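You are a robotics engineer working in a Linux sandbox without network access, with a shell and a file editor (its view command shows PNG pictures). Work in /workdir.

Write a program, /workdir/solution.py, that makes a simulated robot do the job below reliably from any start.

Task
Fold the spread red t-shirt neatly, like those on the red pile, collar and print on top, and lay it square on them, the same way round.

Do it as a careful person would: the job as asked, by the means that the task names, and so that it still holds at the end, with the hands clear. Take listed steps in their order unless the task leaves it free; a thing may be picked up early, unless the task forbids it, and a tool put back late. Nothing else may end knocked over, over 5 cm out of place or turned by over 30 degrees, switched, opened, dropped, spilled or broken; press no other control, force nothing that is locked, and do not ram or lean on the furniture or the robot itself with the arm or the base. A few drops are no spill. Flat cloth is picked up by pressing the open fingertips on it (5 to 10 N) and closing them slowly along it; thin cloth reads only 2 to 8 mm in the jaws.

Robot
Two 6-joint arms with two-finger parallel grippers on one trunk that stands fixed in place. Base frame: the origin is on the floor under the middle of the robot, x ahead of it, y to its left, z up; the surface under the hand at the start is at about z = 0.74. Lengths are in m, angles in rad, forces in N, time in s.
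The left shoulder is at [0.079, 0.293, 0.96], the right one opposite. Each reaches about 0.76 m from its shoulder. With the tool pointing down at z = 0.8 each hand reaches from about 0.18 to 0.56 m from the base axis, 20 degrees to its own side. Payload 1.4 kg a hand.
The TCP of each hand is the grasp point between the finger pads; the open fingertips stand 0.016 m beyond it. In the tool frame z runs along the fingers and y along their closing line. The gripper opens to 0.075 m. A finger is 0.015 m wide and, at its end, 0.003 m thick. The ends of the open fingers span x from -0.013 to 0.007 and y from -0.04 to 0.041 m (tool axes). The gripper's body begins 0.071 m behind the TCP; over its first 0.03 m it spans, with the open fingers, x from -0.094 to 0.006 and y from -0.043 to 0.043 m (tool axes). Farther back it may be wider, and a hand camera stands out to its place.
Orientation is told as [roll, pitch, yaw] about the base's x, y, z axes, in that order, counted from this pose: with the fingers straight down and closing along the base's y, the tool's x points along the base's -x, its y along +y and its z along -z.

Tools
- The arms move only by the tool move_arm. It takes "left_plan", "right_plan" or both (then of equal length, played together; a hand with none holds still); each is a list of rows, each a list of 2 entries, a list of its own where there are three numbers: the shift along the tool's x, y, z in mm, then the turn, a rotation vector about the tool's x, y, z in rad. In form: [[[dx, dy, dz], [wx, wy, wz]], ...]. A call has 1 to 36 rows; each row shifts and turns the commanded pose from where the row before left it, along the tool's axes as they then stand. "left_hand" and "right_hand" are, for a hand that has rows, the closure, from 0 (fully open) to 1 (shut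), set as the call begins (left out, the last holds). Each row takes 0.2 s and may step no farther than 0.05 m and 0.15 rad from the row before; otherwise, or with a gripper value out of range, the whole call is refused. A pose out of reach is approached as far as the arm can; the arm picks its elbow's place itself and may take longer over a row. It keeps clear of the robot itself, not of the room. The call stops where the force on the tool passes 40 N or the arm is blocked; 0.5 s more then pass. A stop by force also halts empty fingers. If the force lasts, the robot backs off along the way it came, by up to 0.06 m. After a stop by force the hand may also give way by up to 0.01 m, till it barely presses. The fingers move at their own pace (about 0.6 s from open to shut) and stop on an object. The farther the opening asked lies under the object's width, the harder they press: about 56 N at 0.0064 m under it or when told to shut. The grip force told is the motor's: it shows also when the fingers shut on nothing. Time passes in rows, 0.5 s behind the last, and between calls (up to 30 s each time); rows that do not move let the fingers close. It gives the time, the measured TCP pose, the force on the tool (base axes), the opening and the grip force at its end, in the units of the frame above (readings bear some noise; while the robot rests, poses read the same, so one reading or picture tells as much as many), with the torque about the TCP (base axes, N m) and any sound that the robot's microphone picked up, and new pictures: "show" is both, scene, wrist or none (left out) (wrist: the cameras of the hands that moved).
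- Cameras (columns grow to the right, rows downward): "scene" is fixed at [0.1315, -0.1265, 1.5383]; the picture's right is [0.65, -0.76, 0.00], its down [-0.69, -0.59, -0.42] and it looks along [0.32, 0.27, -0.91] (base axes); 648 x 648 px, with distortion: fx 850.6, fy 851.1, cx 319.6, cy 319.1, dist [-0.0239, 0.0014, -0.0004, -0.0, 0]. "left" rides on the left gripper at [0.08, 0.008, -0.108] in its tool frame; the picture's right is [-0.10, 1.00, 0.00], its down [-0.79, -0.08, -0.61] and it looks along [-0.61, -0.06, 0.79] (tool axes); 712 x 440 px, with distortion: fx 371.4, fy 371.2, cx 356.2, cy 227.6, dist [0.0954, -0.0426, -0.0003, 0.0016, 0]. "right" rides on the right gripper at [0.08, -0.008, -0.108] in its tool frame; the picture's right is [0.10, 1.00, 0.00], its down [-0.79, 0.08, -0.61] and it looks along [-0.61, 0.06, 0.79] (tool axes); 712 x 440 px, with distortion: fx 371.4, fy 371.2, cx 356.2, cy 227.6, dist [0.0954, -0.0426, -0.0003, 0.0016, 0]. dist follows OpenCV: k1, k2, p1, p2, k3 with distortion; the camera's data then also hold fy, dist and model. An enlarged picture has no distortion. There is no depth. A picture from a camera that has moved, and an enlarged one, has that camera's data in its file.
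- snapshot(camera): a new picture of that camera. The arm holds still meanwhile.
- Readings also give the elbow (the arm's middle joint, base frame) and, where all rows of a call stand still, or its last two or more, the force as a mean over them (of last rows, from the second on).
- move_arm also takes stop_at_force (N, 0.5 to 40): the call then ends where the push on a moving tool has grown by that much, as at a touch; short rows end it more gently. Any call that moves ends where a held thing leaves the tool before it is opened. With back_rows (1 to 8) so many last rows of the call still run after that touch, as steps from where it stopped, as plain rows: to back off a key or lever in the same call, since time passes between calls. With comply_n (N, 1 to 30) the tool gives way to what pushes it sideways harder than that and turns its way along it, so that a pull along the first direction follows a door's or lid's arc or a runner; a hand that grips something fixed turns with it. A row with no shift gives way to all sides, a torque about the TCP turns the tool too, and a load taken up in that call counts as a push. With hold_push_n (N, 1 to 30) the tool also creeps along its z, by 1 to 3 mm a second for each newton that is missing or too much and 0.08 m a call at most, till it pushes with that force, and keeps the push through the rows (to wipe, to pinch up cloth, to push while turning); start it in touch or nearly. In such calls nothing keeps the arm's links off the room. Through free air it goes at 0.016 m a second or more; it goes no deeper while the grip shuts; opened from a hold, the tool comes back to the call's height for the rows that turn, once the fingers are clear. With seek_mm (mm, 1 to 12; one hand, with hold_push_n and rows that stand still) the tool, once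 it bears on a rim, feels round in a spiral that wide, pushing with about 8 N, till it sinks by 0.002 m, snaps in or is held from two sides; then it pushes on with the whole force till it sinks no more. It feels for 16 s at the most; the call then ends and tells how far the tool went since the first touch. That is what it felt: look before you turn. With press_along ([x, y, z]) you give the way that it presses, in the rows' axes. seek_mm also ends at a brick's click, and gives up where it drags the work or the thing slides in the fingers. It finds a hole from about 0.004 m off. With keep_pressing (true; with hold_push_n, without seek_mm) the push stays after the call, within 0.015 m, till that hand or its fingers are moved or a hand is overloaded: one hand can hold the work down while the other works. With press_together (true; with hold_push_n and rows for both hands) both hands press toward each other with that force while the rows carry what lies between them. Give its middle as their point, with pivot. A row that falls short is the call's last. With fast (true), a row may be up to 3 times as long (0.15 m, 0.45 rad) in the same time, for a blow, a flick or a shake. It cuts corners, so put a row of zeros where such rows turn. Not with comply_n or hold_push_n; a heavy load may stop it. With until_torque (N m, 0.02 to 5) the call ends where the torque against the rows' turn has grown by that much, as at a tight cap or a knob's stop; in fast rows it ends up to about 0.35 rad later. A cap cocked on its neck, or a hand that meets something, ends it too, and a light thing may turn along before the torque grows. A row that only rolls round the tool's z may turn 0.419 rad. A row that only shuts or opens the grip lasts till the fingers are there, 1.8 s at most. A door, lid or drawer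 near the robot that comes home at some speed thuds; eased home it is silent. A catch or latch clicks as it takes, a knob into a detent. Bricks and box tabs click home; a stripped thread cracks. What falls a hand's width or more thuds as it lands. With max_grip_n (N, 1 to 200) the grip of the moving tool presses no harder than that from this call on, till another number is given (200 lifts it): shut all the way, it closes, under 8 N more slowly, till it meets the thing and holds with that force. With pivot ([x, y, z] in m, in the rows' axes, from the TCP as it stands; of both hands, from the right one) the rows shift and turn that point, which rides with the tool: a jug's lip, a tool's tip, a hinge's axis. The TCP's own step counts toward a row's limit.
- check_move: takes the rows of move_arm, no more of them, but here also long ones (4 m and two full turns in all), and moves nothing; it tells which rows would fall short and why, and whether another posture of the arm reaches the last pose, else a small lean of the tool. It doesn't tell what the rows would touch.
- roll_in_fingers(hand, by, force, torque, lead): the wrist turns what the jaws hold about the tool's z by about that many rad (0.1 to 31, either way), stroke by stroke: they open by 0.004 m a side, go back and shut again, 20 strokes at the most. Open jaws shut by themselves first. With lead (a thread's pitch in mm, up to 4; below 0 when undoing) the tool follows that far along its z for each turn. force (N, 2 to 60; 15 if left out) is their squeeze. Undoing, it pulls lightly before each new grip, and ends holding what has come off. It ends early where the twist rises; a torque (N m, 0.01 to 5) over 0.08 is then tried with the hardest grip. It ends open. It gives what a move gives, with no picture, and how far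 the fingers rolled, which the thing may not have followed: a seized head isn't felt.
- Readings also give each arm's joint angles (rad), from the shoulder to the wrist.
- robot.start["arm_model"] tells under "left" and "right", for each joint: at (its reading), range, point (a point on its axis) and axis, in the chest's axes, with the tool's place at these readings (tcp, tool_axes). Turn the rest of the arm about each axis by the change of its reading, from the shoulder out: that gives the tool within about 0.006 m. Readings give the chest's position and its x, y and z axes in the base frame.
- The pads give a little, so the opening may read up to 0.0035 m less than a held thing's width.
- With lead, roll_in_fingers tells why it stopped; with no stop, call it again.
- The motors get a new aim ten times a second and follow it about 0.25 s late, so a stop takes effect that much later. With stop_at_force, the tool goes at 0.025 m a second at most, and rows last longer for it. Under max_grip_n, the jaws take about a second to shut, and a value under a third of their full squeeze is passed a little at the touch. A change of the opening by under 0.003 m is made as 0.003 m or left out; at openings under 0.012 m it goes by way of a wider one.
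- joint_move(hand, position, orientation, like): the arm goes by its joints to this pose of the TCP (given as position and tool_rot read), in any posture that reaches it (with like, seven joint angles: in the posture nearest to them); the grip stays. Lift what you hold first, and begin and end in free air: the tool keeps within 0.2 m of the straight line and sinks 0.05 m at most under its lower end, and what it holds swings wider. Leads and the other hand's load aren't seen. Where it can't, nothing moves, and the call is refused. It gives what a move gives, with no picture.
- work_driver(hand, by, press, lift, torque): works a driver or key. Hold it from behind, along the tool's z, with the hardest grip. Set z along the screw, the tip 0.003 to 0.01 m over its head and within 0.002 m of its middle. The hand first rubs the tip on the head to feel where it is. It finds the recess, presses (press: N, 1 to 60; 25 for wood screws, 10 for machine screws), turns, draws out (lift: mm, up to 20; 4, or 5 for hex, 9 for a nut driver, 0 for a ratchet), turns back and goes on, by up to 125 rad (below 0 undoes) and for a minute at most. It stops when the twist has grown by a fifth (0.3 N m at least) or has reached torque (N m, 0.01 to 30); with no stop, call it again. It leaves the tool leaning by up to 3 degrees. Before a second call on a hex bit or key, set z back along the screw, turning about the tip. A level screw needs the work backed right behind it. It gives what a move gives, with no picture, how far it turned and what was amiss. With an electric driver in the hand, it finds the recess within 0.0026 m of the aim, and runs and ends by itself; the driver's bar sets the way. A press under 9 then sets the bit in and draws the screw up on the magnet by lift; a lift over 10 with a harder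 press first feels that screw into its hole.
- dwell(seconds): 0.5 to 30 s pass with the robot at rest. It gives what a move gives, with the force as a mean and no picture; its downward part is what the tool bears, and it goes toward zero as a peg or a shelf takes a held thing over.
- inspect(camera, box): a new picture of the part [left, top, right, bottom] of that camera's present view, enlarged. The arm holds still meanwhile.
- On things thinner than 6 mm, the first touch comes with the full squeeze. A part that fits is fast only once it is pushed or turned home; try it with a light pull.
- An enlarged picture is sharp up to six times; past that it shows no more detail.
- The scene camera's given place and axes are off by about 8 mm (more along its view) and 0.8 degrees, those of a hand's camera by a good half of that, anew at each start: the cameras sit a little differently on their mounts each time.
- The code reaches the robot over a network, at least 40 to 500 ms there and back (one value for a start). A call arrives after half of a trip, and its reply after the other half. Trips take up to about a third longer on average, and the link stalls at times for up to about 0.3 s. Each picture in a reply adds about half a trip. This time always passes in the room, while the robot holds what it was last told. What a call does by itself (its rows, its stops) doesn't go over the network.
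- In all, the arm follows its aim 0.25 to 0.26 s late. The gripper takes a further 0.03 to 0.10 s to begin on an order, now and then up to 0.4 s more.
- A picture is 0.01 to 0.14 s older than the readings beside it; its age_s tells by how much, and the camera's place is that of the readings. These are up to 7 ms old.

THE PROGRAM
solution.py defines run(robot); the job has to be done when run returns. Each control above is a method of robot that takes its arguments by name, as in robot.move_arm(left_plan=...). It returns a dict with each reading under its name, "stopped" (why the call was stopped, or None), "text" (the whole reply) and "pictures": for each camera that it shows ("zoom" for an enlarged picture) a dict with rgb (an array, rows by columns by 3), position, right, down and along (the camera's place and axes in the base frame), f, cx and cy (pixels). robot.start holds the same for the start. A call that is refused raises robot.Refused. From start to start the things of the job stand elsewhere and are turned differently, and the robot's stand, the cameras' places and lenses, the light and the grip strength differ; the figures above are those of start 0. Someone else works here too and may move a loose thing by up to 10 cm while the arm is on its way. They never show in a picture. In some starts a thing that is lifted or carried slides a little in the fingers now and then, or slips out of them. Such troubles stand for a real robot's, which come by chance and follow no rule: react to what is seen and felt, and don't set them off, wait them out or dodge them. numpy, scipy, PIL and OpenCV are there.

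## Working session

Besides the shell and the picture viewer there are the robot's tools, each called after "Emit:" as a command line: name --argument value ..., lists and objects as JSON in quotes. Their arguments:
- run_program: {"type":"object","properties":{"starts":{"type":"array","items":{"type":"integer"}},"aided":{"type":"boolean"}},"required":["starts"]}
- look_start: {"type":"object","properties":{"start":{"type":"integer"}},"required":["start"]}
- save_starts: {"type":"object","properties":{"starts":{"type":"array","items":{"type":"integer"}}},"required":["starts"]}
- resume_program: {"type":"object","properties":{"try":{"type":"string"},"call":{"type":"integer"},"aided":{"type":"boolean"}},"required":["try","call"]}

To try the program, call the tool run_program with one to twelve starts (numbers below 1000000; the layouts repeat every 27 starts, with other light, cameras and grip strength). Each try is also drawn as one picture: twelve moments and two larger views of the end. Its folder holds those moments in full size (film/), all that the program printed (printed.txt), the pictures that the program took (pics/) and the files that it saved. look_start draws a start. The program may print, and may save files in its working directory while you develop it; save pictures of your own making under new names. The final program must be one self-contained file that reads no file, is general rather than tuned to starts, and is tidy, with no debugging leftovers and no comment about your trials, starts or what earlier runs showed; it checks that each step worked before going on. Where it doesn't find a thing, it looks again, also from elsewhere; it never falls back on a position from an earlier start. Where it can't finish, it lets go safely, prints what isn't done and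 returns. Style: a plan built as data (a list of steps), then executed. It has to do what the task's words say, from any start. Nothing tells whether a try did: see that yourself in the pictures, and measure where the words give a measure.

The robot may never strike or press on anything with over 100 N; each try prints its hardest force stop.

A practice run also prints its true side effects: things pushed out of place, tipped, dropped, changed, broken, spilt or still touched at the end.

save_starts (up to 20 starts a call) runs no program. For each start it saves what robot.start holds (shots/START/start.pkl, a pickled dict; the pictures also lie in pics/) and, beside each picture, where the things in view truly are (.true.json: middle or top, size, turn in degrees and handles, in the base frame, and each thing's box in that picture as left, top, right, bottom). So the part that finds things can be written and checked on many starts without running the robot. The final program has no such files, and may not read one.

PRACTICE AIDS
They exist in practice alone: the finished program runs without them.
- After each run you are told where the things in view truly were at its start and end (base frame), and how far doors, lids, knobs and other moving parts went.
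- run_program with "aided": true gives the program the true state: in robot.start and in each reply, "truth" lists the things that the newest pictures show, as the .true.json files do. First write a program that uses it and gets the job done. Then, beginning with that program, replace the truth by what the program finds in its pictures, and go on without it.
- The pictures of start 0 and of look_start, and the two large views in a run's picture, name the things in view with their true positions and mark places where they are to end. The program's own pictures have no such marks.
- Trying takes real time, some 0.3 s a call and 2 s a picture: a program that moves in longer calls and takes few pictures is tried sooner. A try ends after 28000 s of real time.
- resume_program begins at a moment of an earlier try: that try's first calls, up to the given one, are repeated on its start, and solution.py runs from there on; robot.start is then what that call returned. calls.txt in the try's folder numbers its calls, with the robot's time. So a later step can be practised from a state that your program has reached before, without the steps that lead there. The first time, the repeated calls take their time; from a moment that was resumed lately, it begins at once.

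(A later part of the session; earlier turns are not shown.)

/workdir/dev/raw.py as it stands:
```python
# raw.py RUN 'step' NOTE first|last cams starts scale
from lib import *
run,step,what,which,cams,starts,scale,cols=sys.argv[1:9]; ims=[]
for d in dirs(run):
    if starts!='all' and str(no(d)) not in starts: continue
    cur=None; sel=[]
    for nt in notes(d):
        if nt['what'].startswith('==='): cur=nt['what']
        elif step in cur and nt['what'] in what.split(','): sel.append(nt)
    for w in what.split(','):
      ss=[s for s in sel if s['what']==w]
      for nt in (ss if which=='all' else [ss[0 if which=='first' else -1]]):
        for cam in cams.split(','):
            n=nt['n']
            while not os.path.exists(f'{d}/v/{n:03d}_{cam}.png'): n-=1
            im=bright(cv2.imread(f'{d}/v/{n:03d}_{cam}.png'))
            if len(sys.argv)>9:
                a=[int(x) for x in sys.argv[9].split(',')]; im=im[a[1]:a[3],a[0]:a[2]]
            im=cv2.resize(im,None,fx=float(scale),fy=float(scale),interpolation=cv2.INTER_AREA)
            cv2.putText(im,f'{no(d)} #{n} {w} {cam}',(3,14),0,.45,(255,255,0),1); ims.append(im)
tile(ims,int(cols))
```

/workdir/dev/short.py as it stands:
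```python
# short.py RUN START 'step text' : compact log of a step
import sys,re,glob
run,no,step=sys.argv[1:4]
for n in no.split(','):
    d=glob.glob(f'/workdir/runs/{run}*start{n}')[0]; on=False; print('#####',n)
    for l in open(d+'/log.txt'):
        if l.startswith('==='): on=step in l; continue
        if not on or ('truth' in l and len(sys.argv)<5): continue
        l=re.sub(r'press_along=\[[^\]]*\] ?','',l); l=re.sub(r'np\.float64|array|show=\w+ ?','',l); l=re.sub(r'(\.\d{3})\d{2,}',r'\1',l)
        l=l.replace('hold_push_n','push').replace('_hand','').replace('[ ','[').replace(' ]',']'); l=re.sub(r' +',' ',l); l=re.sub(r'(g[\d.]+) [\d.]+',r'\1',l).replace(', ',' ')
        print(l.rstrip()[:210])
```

View /workdir/dev/m.png

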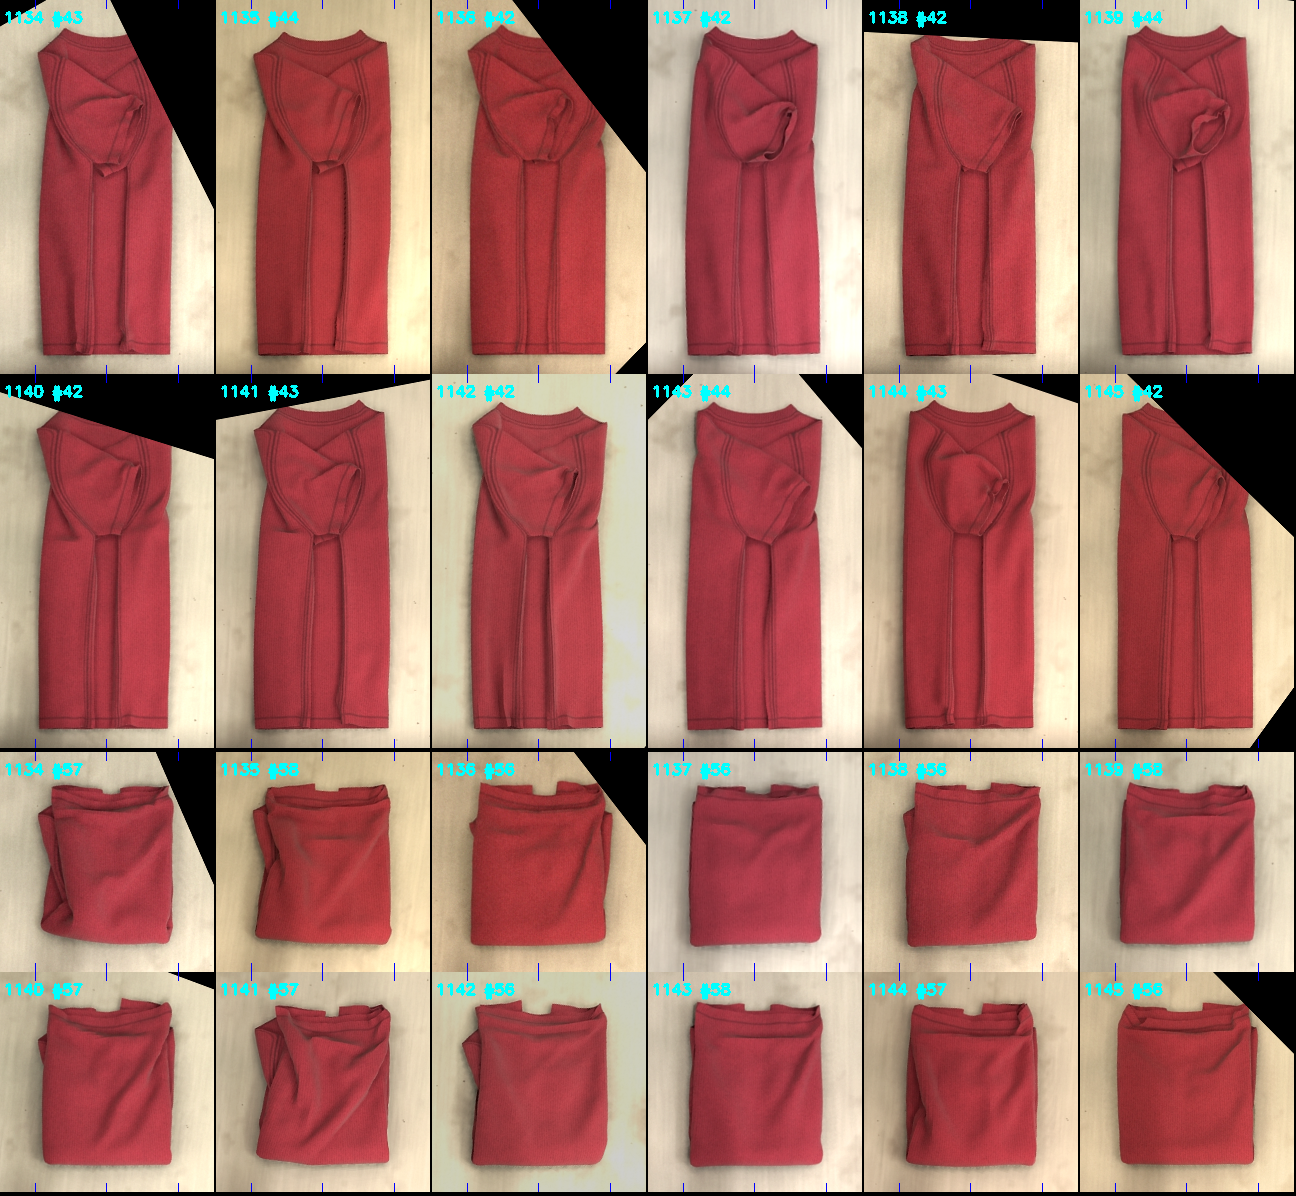

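View /workdir/dev/m1.png

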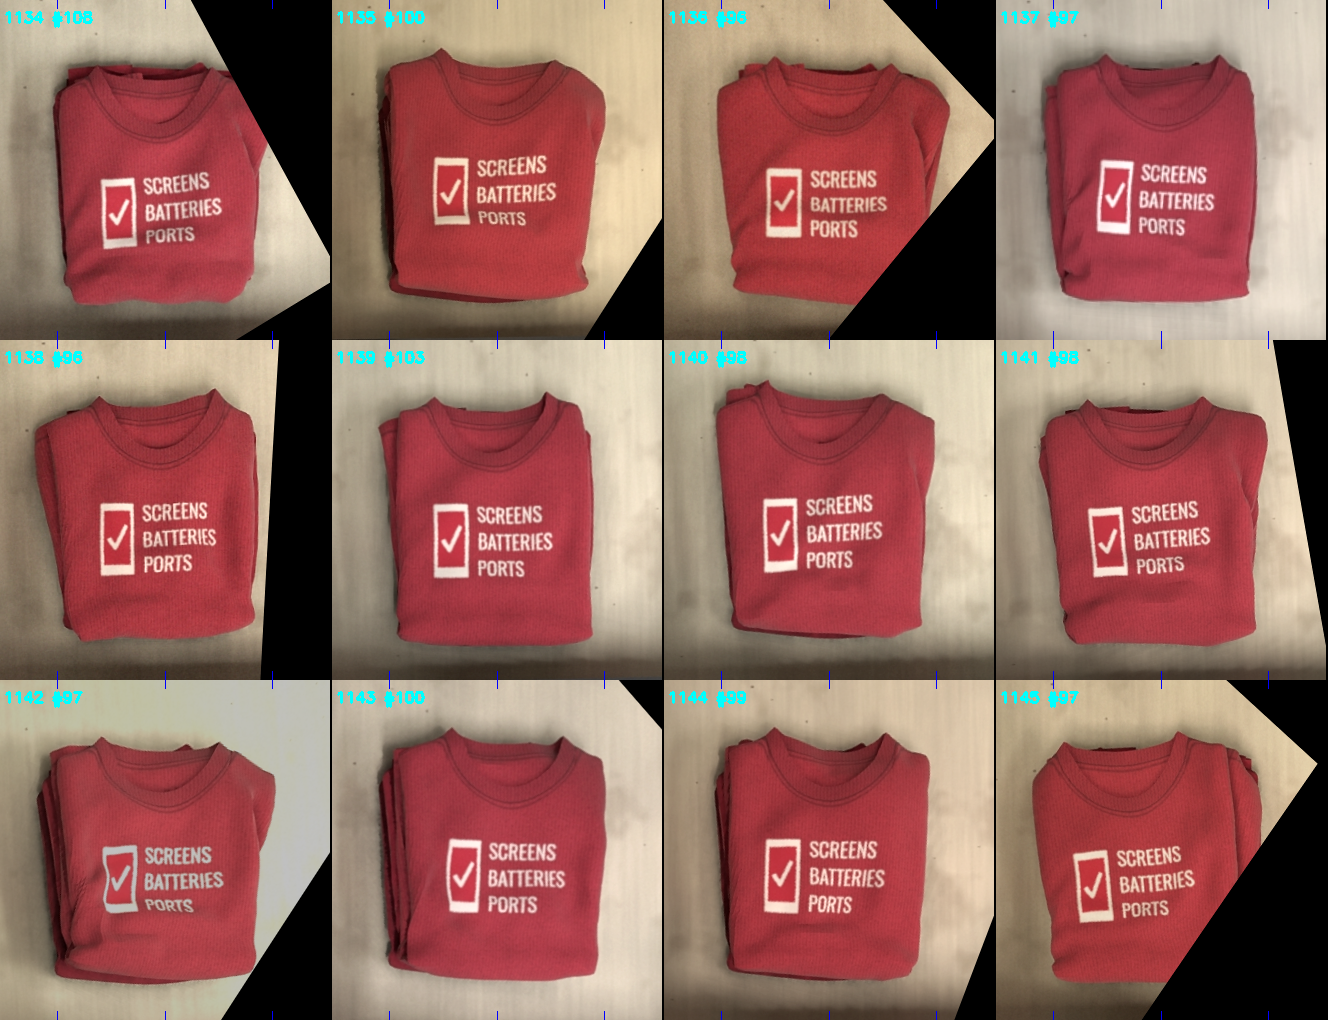

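```bash
cd /workdir/dev && python3 short.py 033 1135,1139 'fold the left' | cut -c1-200; for r in 033 032; do for d in ../runs/$r*; do n=${d##*start}; python3 short.py $r $n 'fold the left' | grep -E "pinched|####|push=6 left=1" | grep -v hover | sed 's/shirt.*//;s/#[0-9]* .[0-9.]*. n=4 push=6 left=1.0 right=1.0//;s/| r.*//' | tr '\n' ' '; echo; done; done
```

```text
##### 1135
#34 [84.4] n=18 left=0.52 right=0.52 l [0.603 0.213 0.768] a[0.52 -0.06 0.36] F[0 0 0] g0.0363 | r [0.264 0.124 0.765] a[-0.05 -0.06 -0.11] F[-4 -5 0] g0.0361
 * approached 0.0 shirt [0.246 -0.054 0.015 1. 1. 0.097 0.102]
 * hover {'left': ([0.002 0.002]) 'right': ([0.002 0.001])} shirt [0.246 -0.054 0.015 1. 1. 0.097 0.102]
#35 [86.0] n=3 l [0.606 0.218 0.757] a[0.54 -0.06 0.34] F[-2 0 0] g0.0363 | r [0.267 0.124 0.756] a[-0.08 -0.05 -0.16] F[-4 -6 1] g0.0361
#36 [88.7] n=10 push=6 l [0.613 0.22 0.741] a[0.54 -0.07 0.34] F[-8 1 3] g0.0363 | r [0.267 0.128 0.744] a[-0.08 -0.04 -0.15] F[-1 -3 5] g0.0361
#37 [90.1] n=4 push=6 l [0.613 0.219 0.74] a[0.54 -0.06 0.34] F[-8 1 6] g0.0363 | r [0.267 0.129 0.743] a[-0.08 -0.04 -0.15] F[1 0 6] g0.0361
#38 [91.5] n=4 push=6 left=1.0 right=1.0 l [0.629 0.209 0.741] a[0.54 -0.09 0.35] F[-11 2 6] g0.0021 | r [0.264 0.119 0.744] a[-0.09 -0.03 -0.17] F[2 1 9] g0.0021
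 * pinched {'left': ([0.387 0.249]) 'right': ([0.021 0.167])} {'left': ([0.381 0.25]) 'right': ([0.024 0.164])} shirt [0.247 -0.048 0.019 1. 1. 0.097 0.102]
#39 [94.0] n=7 l [0.629 0.157 0.826] a[0.31 -0.09 0.55] F[9 -4 -1] g0.0021 | r [0.261 0.093 0.771] a[0.01 -0.01 -0. ] F[2 4 -1] g0.0021
#40 [97.1] n=12 l [0.619 -0.031 0.83] a[-0.41 -0.03 0.78] F[-4 3 1] g0.0021 | r [0.26 0.001 0.782] a[0.02 0. -0. ] F[3 3 -2] g0.0021
#41 [99.4] n=8 l [0.617 -0.059 0.765] a[-0.57 -0.13 0.79] F[-2 2 1] g0.0021 | r [0.26 -0.015 0.759] a[-0.03 0.06 -0.15] F[-4 -3 0] g0.0021
 * over {'left': ([0.001 0.001]) 'right': ([-0.001 -0.001])} shirt [0.247 -0.048 0.019 1. 1. 0.097 0.102]
#42 [101.0] n=4 left=0.73 right=0.73 l [0.618 -0.09 0.772] a[-0.59 -0.19 0.89] F[-6 4 2] g0.0199 | r [0.26 -0.035 0.762] a[-0.07 0.12 -0.16] F[2 3 -1] g0.0199
#43 [102.3] n=3 l [0.616 -0.098 0.853] a[-0.59 -0.21 0.96] F[-2 1 -1] g0.0199 | r [0.258 -0.043 0.852] a[-0.08 0.17 -0.14] F[-1 0 -2] g0.0199
#44 [105.8] n=14 l [0.333 0.441 0.951] a[-1.1 0. 0.] F[4 1 1] g0.0199 | r [0.33 -0.44 0.949] a[1.1 0.01 0. ] F[-4 2 -3] g0.0199
 * found 0.8538 shirt [0.247 -0.048 0.019 0.1 0.1 0.097 0.102]
 * look 0.0 shirt [0.244 -0.053 0.039 0.101 0.096 0.095 0.102]
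##### 1139
#33 [86.0] n=17 left=0.52 right=0.52 l [0.593 0.215 0.77] a[0.54 -0.06 0.35] F[-3 0 1] g0.0357 | r [0.259 0.121 0.765] a[-0.01 -0.05 -0.11] F[-5 -7 1] g0.036
 * approached 0.0 shirt [0.241 -0.058 0.032 1. 1. 0.102 0.091]
 * hover {'left': ([0.  0.011]) 'right': ([0.004 0. ])} shirt [0.241 -0.058 0.032 1. 1. 0.102 0.091]
#34 [87.7] n=3 l [0.594 0.229 0.756] a[0.56 -0.05 0.34] F[-5 0 1] g0.0357 | r [0.261 0.119 0.756] a[-0.04 -0.05 -0.16] F[-6 -8 2] g0.036
#35 [90.4] n=10 push=6 l [0.603 0.23 0.741] a[0.56 -0.07 0.35] F[-6 1 5] g0.0357 | r [0.259 0.122 0.741] a[-0.04 -0.04 -0.16] F[3 2 5] g0.036
#36 [91.9] n=4 push=6 l [0.603 0.23 0.74] a[0.56 -0.06 0.34] F[-9 1 7] g0.0357 | r [0.26 0.123 0.741] a[-0.04 -0.04 -0.16] F[3 3 6] g0.036
#37 [93.4] n=4 push=6 left=1.0 right=1.0 l [0.617 0.221 0.74] a[0.55 -0.08 0.34] F[-4 0 7] g0.0022 | r [0.256 0.116 0.741] a[-0.06 -0.02 -0.16] F[2 0 7] g0.0022
 * pinched {'left': ([0.383 0.261]) 'right': ([0.02  0.165])} {'left': ([0.378 0.25]) 'right': ([0.023 0.162])} shirt [0.241 -0.05 0.026 1. 1. 0.102 0.091]
#38 [96.0] n=7 l [0.614 0.167 0.825] a[0.32 -0.08 0.53] F[-1 0 -1] g0.0019 | r [0.251 0.09 0.774] a[0.02 -0. -0.01] F[2 4 -1] g0.0022
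#39 [99.2] n=12 l [0.613 -0.032 0.835] a[-0.41 -0.03 0.8] F[-8 5 2] g0.0019 | r [0.254 -0.001 0.785] a[0.02 -0. 0.01] F[2 2 -1] g0.0022
#40 [101.5] n=8 l [0.608 -0.057 0.764] a[-0.57 -0.14 0.8] F[-8 5 2] g0.0019 | r [0.252 -0.014 0.759] a[-0.04 0.1 -0.15] F[-3 -1 1] g0.0022
#41 [103.5] n=6 l [0.61 -0.059 0.768] a[-0.57 -0.14 0.81] F[-8 4 2] g0.0019 | r [0.253 -0.014 0.76] a[-0.03 0.1 -0.16] F[3 2 -2] g0.0022
 * over {'left': ([0.003 -0. ]) 'right': ([-0.002 -0.001])} shirt [0.241 -0.05 0.026 1. 1. 0.102 0.091]
#42 [105.1] n=4 left=0.73 right=0.73 l [0.61 -0.089 0.774] a[-0.59 -0.19 0.9] F[-6 4 1] g0.0201 | r [0.253 -0.034 0.764] a[-0.06 0.15 -0.16] F[2 2 -1] g0.0201
#43 [106.4] n=3 l [0.605 -0.099 0.853] a[-0.58 -0.21 0.97] F[-1 0 -2] g0.0201 | r [0.255 -0.039 0.853] a[-0.07 0.21 -0.13] F[0 1 -2] g0.0201
#44 [110.0] n=14 l [0.331 0.441 0.951] a[-1.1 -0. 0.] F[4 1 1] g0.0201 | r [0.328 -0.443 0.947] a[1.1 0. 0.] F[-2 1 -1] g0.0201
 * found 0.9048 shirt [0.241 -0.05 0.026 0.1 0.1 0.102 0.091]
 * look 0.0 shirt [0.235 -0.052 0.036 0.107 0.095 0.101 0.089]
##### 1134  l [0.626 0.207 0.74] a[0.53 -0.08 0.35] F[-7 1 5] g0.002   * pinched {'left': ([0.381 0.251]) 'right': ([0.021 0.163])} {'left': ([0.372 0.249]) 'right': ([0.022 0.162])}  
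##### 1135  l [0.629 0.209 0.741] a[0.54 -0.09 0.35] F[-11 2 6] g0.0021   * pinched {'left': ([0.387 0.249]) 'right': ([0.021 0.167])} {'left': ([0.381 0.25]) 'right': ([0.024 0.164])}  
##### 1136  l [0.617 0.209 0.741] a[0.56 -0.08 0.28] F[-7 1 6] g0.0022   * pinched {'left': ([0.381 0.245]) 'right': ([0.021 0.163])} {'left': ([0.376 0.25]) 'right': ([0.022 0.161])}  
##### 1137  l [0.62 0.203 0.739] a[0.54 -0.08 0.29] F[-6 2 6] g0.0021   * pinched {'left': ([0.384 0.247]) 'right': ([0.021 0.165])} {'left': ([0.375 0.252]) 'right': ([0.023 0.162])}  
##### 1138  l [0.619 0.218 0.739] a[0.55 -0.08 0.33] F[-4 0 6] g0.0027   * pinched {'left': ([0.384 0.256]) 'right': ([0.02  0.164])} {'left': ([0.377 0.253]) 'right': ([0.024 0.161])}  
##### 1139  l [0.617 0.221 0.74] a[0.55 -0.08 0.34] F[-4 0 7] g0.0022   * pinched {'left': ([0.383 0.261]) 'right': ([0.02  0.165])} {'left': ([0.378 0.25]) 'right': ([0.023 0.162])}  
##### 1140  l [0.61 0.209 0.739] a[0.57 -0.07 0.2] F[-7 1 5] g0.002   * pinched {'left': ([0.383 0.246]) 'right': ([0.02  0.163])} {'left': ([0.376 0.25]) 'right': ([0.022 0.159])}  
##### 1141  l [0.62 0.214 0.739] a[0.56 -0.08 0.38] F[-5 1 7] g0.002   * pinched {'left': ([0.388 0.249]) 'right': ([0.028 0.169])} {'left': ([0.38  0.251]) 'right': ([0.03  0.163])}  
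##### 1142  l [0.621 0.203 0.74] a[0.51 -0.08 0.36] F[-6 0 6] g0.002   * pinched {'left': ([0.38  0.248]) 'right': ([0.018 0.159])} {'left': ([0.37 0.25]) 'right': ([0.02  0.162])}  
##### 1143  l [0.619 0.203 0.74] a[0.53 -0.09 0.38] F[-6 2 6] g0.0021   * pinched {'left': ([0.383 0.246]) 'right': ([0.03  0.158])} {'left': ([0.375 0.251]) 'right': ([0.031 0.16])}  
##### 1144  l [0.612 0.219 0.739] a[0.56 -0.08 0.31] F[-4 2 6] g0.0021   * pinched {'left': ([0.383 0.252]) 'right': ([0.029 0.164])} {'left': ([0.375 0.251]) 'right': ([0.031 0.162])}  
##### 1145  l [0.617 0.216 0.741] a[0.56 -0.08 0.23] F[-7 1 5] g0.002   * pinched {'left': ([0.384 0.253]) 'right': ([0.022 0.166])} {'left': ([0.375 0.25]) 'right': ([0.024 0.162])}  
##### 1122  l [0.608 0.213 0.737] a[0.55 -0.08 0.36] F[-6 1 6] g0.002   * pinched {'left': ([0.386 0.247]) 'right': ([0.028 0.168])} {'left': ([0.377 0.252]) 'right': ([0.03  0.163])}  
##### 1123  l [0.613 0.21 0.74] a[0.55 -0.07 0.3] F[-3 0 5] g0.0018   * pinched {'left': ([0.386 0.25]) 'right': ([0.025 0.166])} {'left': ([0.379 0.253]) 'right': ([0.026 0.162])}  
##### 1124  l [0.617 0.202 0.74] a[0.53 -0.08 0.28] F[-5 1 5] g0.002   * pinched {'left': ([0.387 0.245]) 'right': ([0.021 0.159])} {'left': ([0.379 0.25]) 'right': ([0.024 0.16])}  
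##### 1125  l [0.609 0.201 0.738] a[0.53 -0.08 0.39] F[-7 2 6] g0.0022   * pinched {'left': ([0.381 0.243]) 'right': ([0.02  0.164])} {'left': ([0.374 0.251]) 'right': ([0.023 0.162])}  
##### 1126  l [0.614 0.2 0.74] a[0.52 -0.09 0.36] F[0 1 4] g0.002   * pinched {'left': ([0.38  0.242]) 'right': ([0.023 0.166])} {'left': ([0.37 0.25]) 'right': ([0.025 0.16])}  
##### 1127  l [0.615 0.197 0.738] a[0.52 -0.08 0.39] F[0 0 6] g0.0019   * pinched {'left': ([0.384 0.239]) 'right': ([0.021 0.16])} {'left': ([0.375 0.25]) 'right': ([0.023 0.16])}  
##### 1128  l [0.602 0.217 0.738] a[0.57 -0.07 0.24] F[-5 0 5] g0.002   * pinched {'left': ([0.382 0.252]) 'right': ([0.023 0.164])} {'left': ([0.376 0.251]) 'right': ([0.026 0.163])}  
##### 1129  l [0.617 0.201 0.74] a[0.51 -0.07 0.38] F[-7 1 7] g0.0022   * pinched {'left': ([0.378 0.243]) 'right': ([0.022 0.169])} {'left': ([0.37  0.251]) 'right': ([0.024 0.162])}  
##### 1130  l [0.614 0.209 0.74] a[0.55 -0.07 0.24] F[-3 1 5] g0.0021   * pinched {'left': ([0.387 0.248]) 'right': ([0.023 0.167])} {'left': ([0.383 0.25]) 'right': ([0.024 0.162])}  
##### 1131  l [0.606 0.207 0.74] a[0.54 -0.08 0.38] F[-3 2 6] g0.0027   * pinched {'left': ([0.374 0.249]) 'right': ([0.02  0.161])} {'left': ([0.366 0.252]) 'right': ([0.023 0.161])}  
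##### 1132  l [0.616 0.197 0.74] a[0.51 -0.07 0.36] F[-6 1 5] g0.0019   * pinched {'left': ([0.392 0.248]) 'right': ([0.023 0.17])} {'left': ([0.382 0.252]) 'right': ([0.025 0.162])}  
##### 1133  l [0.609 0.213 0.741] a[0.54 -0.08 0.28] F[-11 3 6] g0.0021   * pinched {'left': ([0.378 0.251]) 'right': ([0.022 0.164])} {'left': ([0.374 0.251]) 'right': ([0.025 0.161])}  
```

```bash
cd /workdir/dev && python3 raw.py 033 'fold the left' pinched last left all 0.75 4 130,0,580,400
```

```text
(no output)
```

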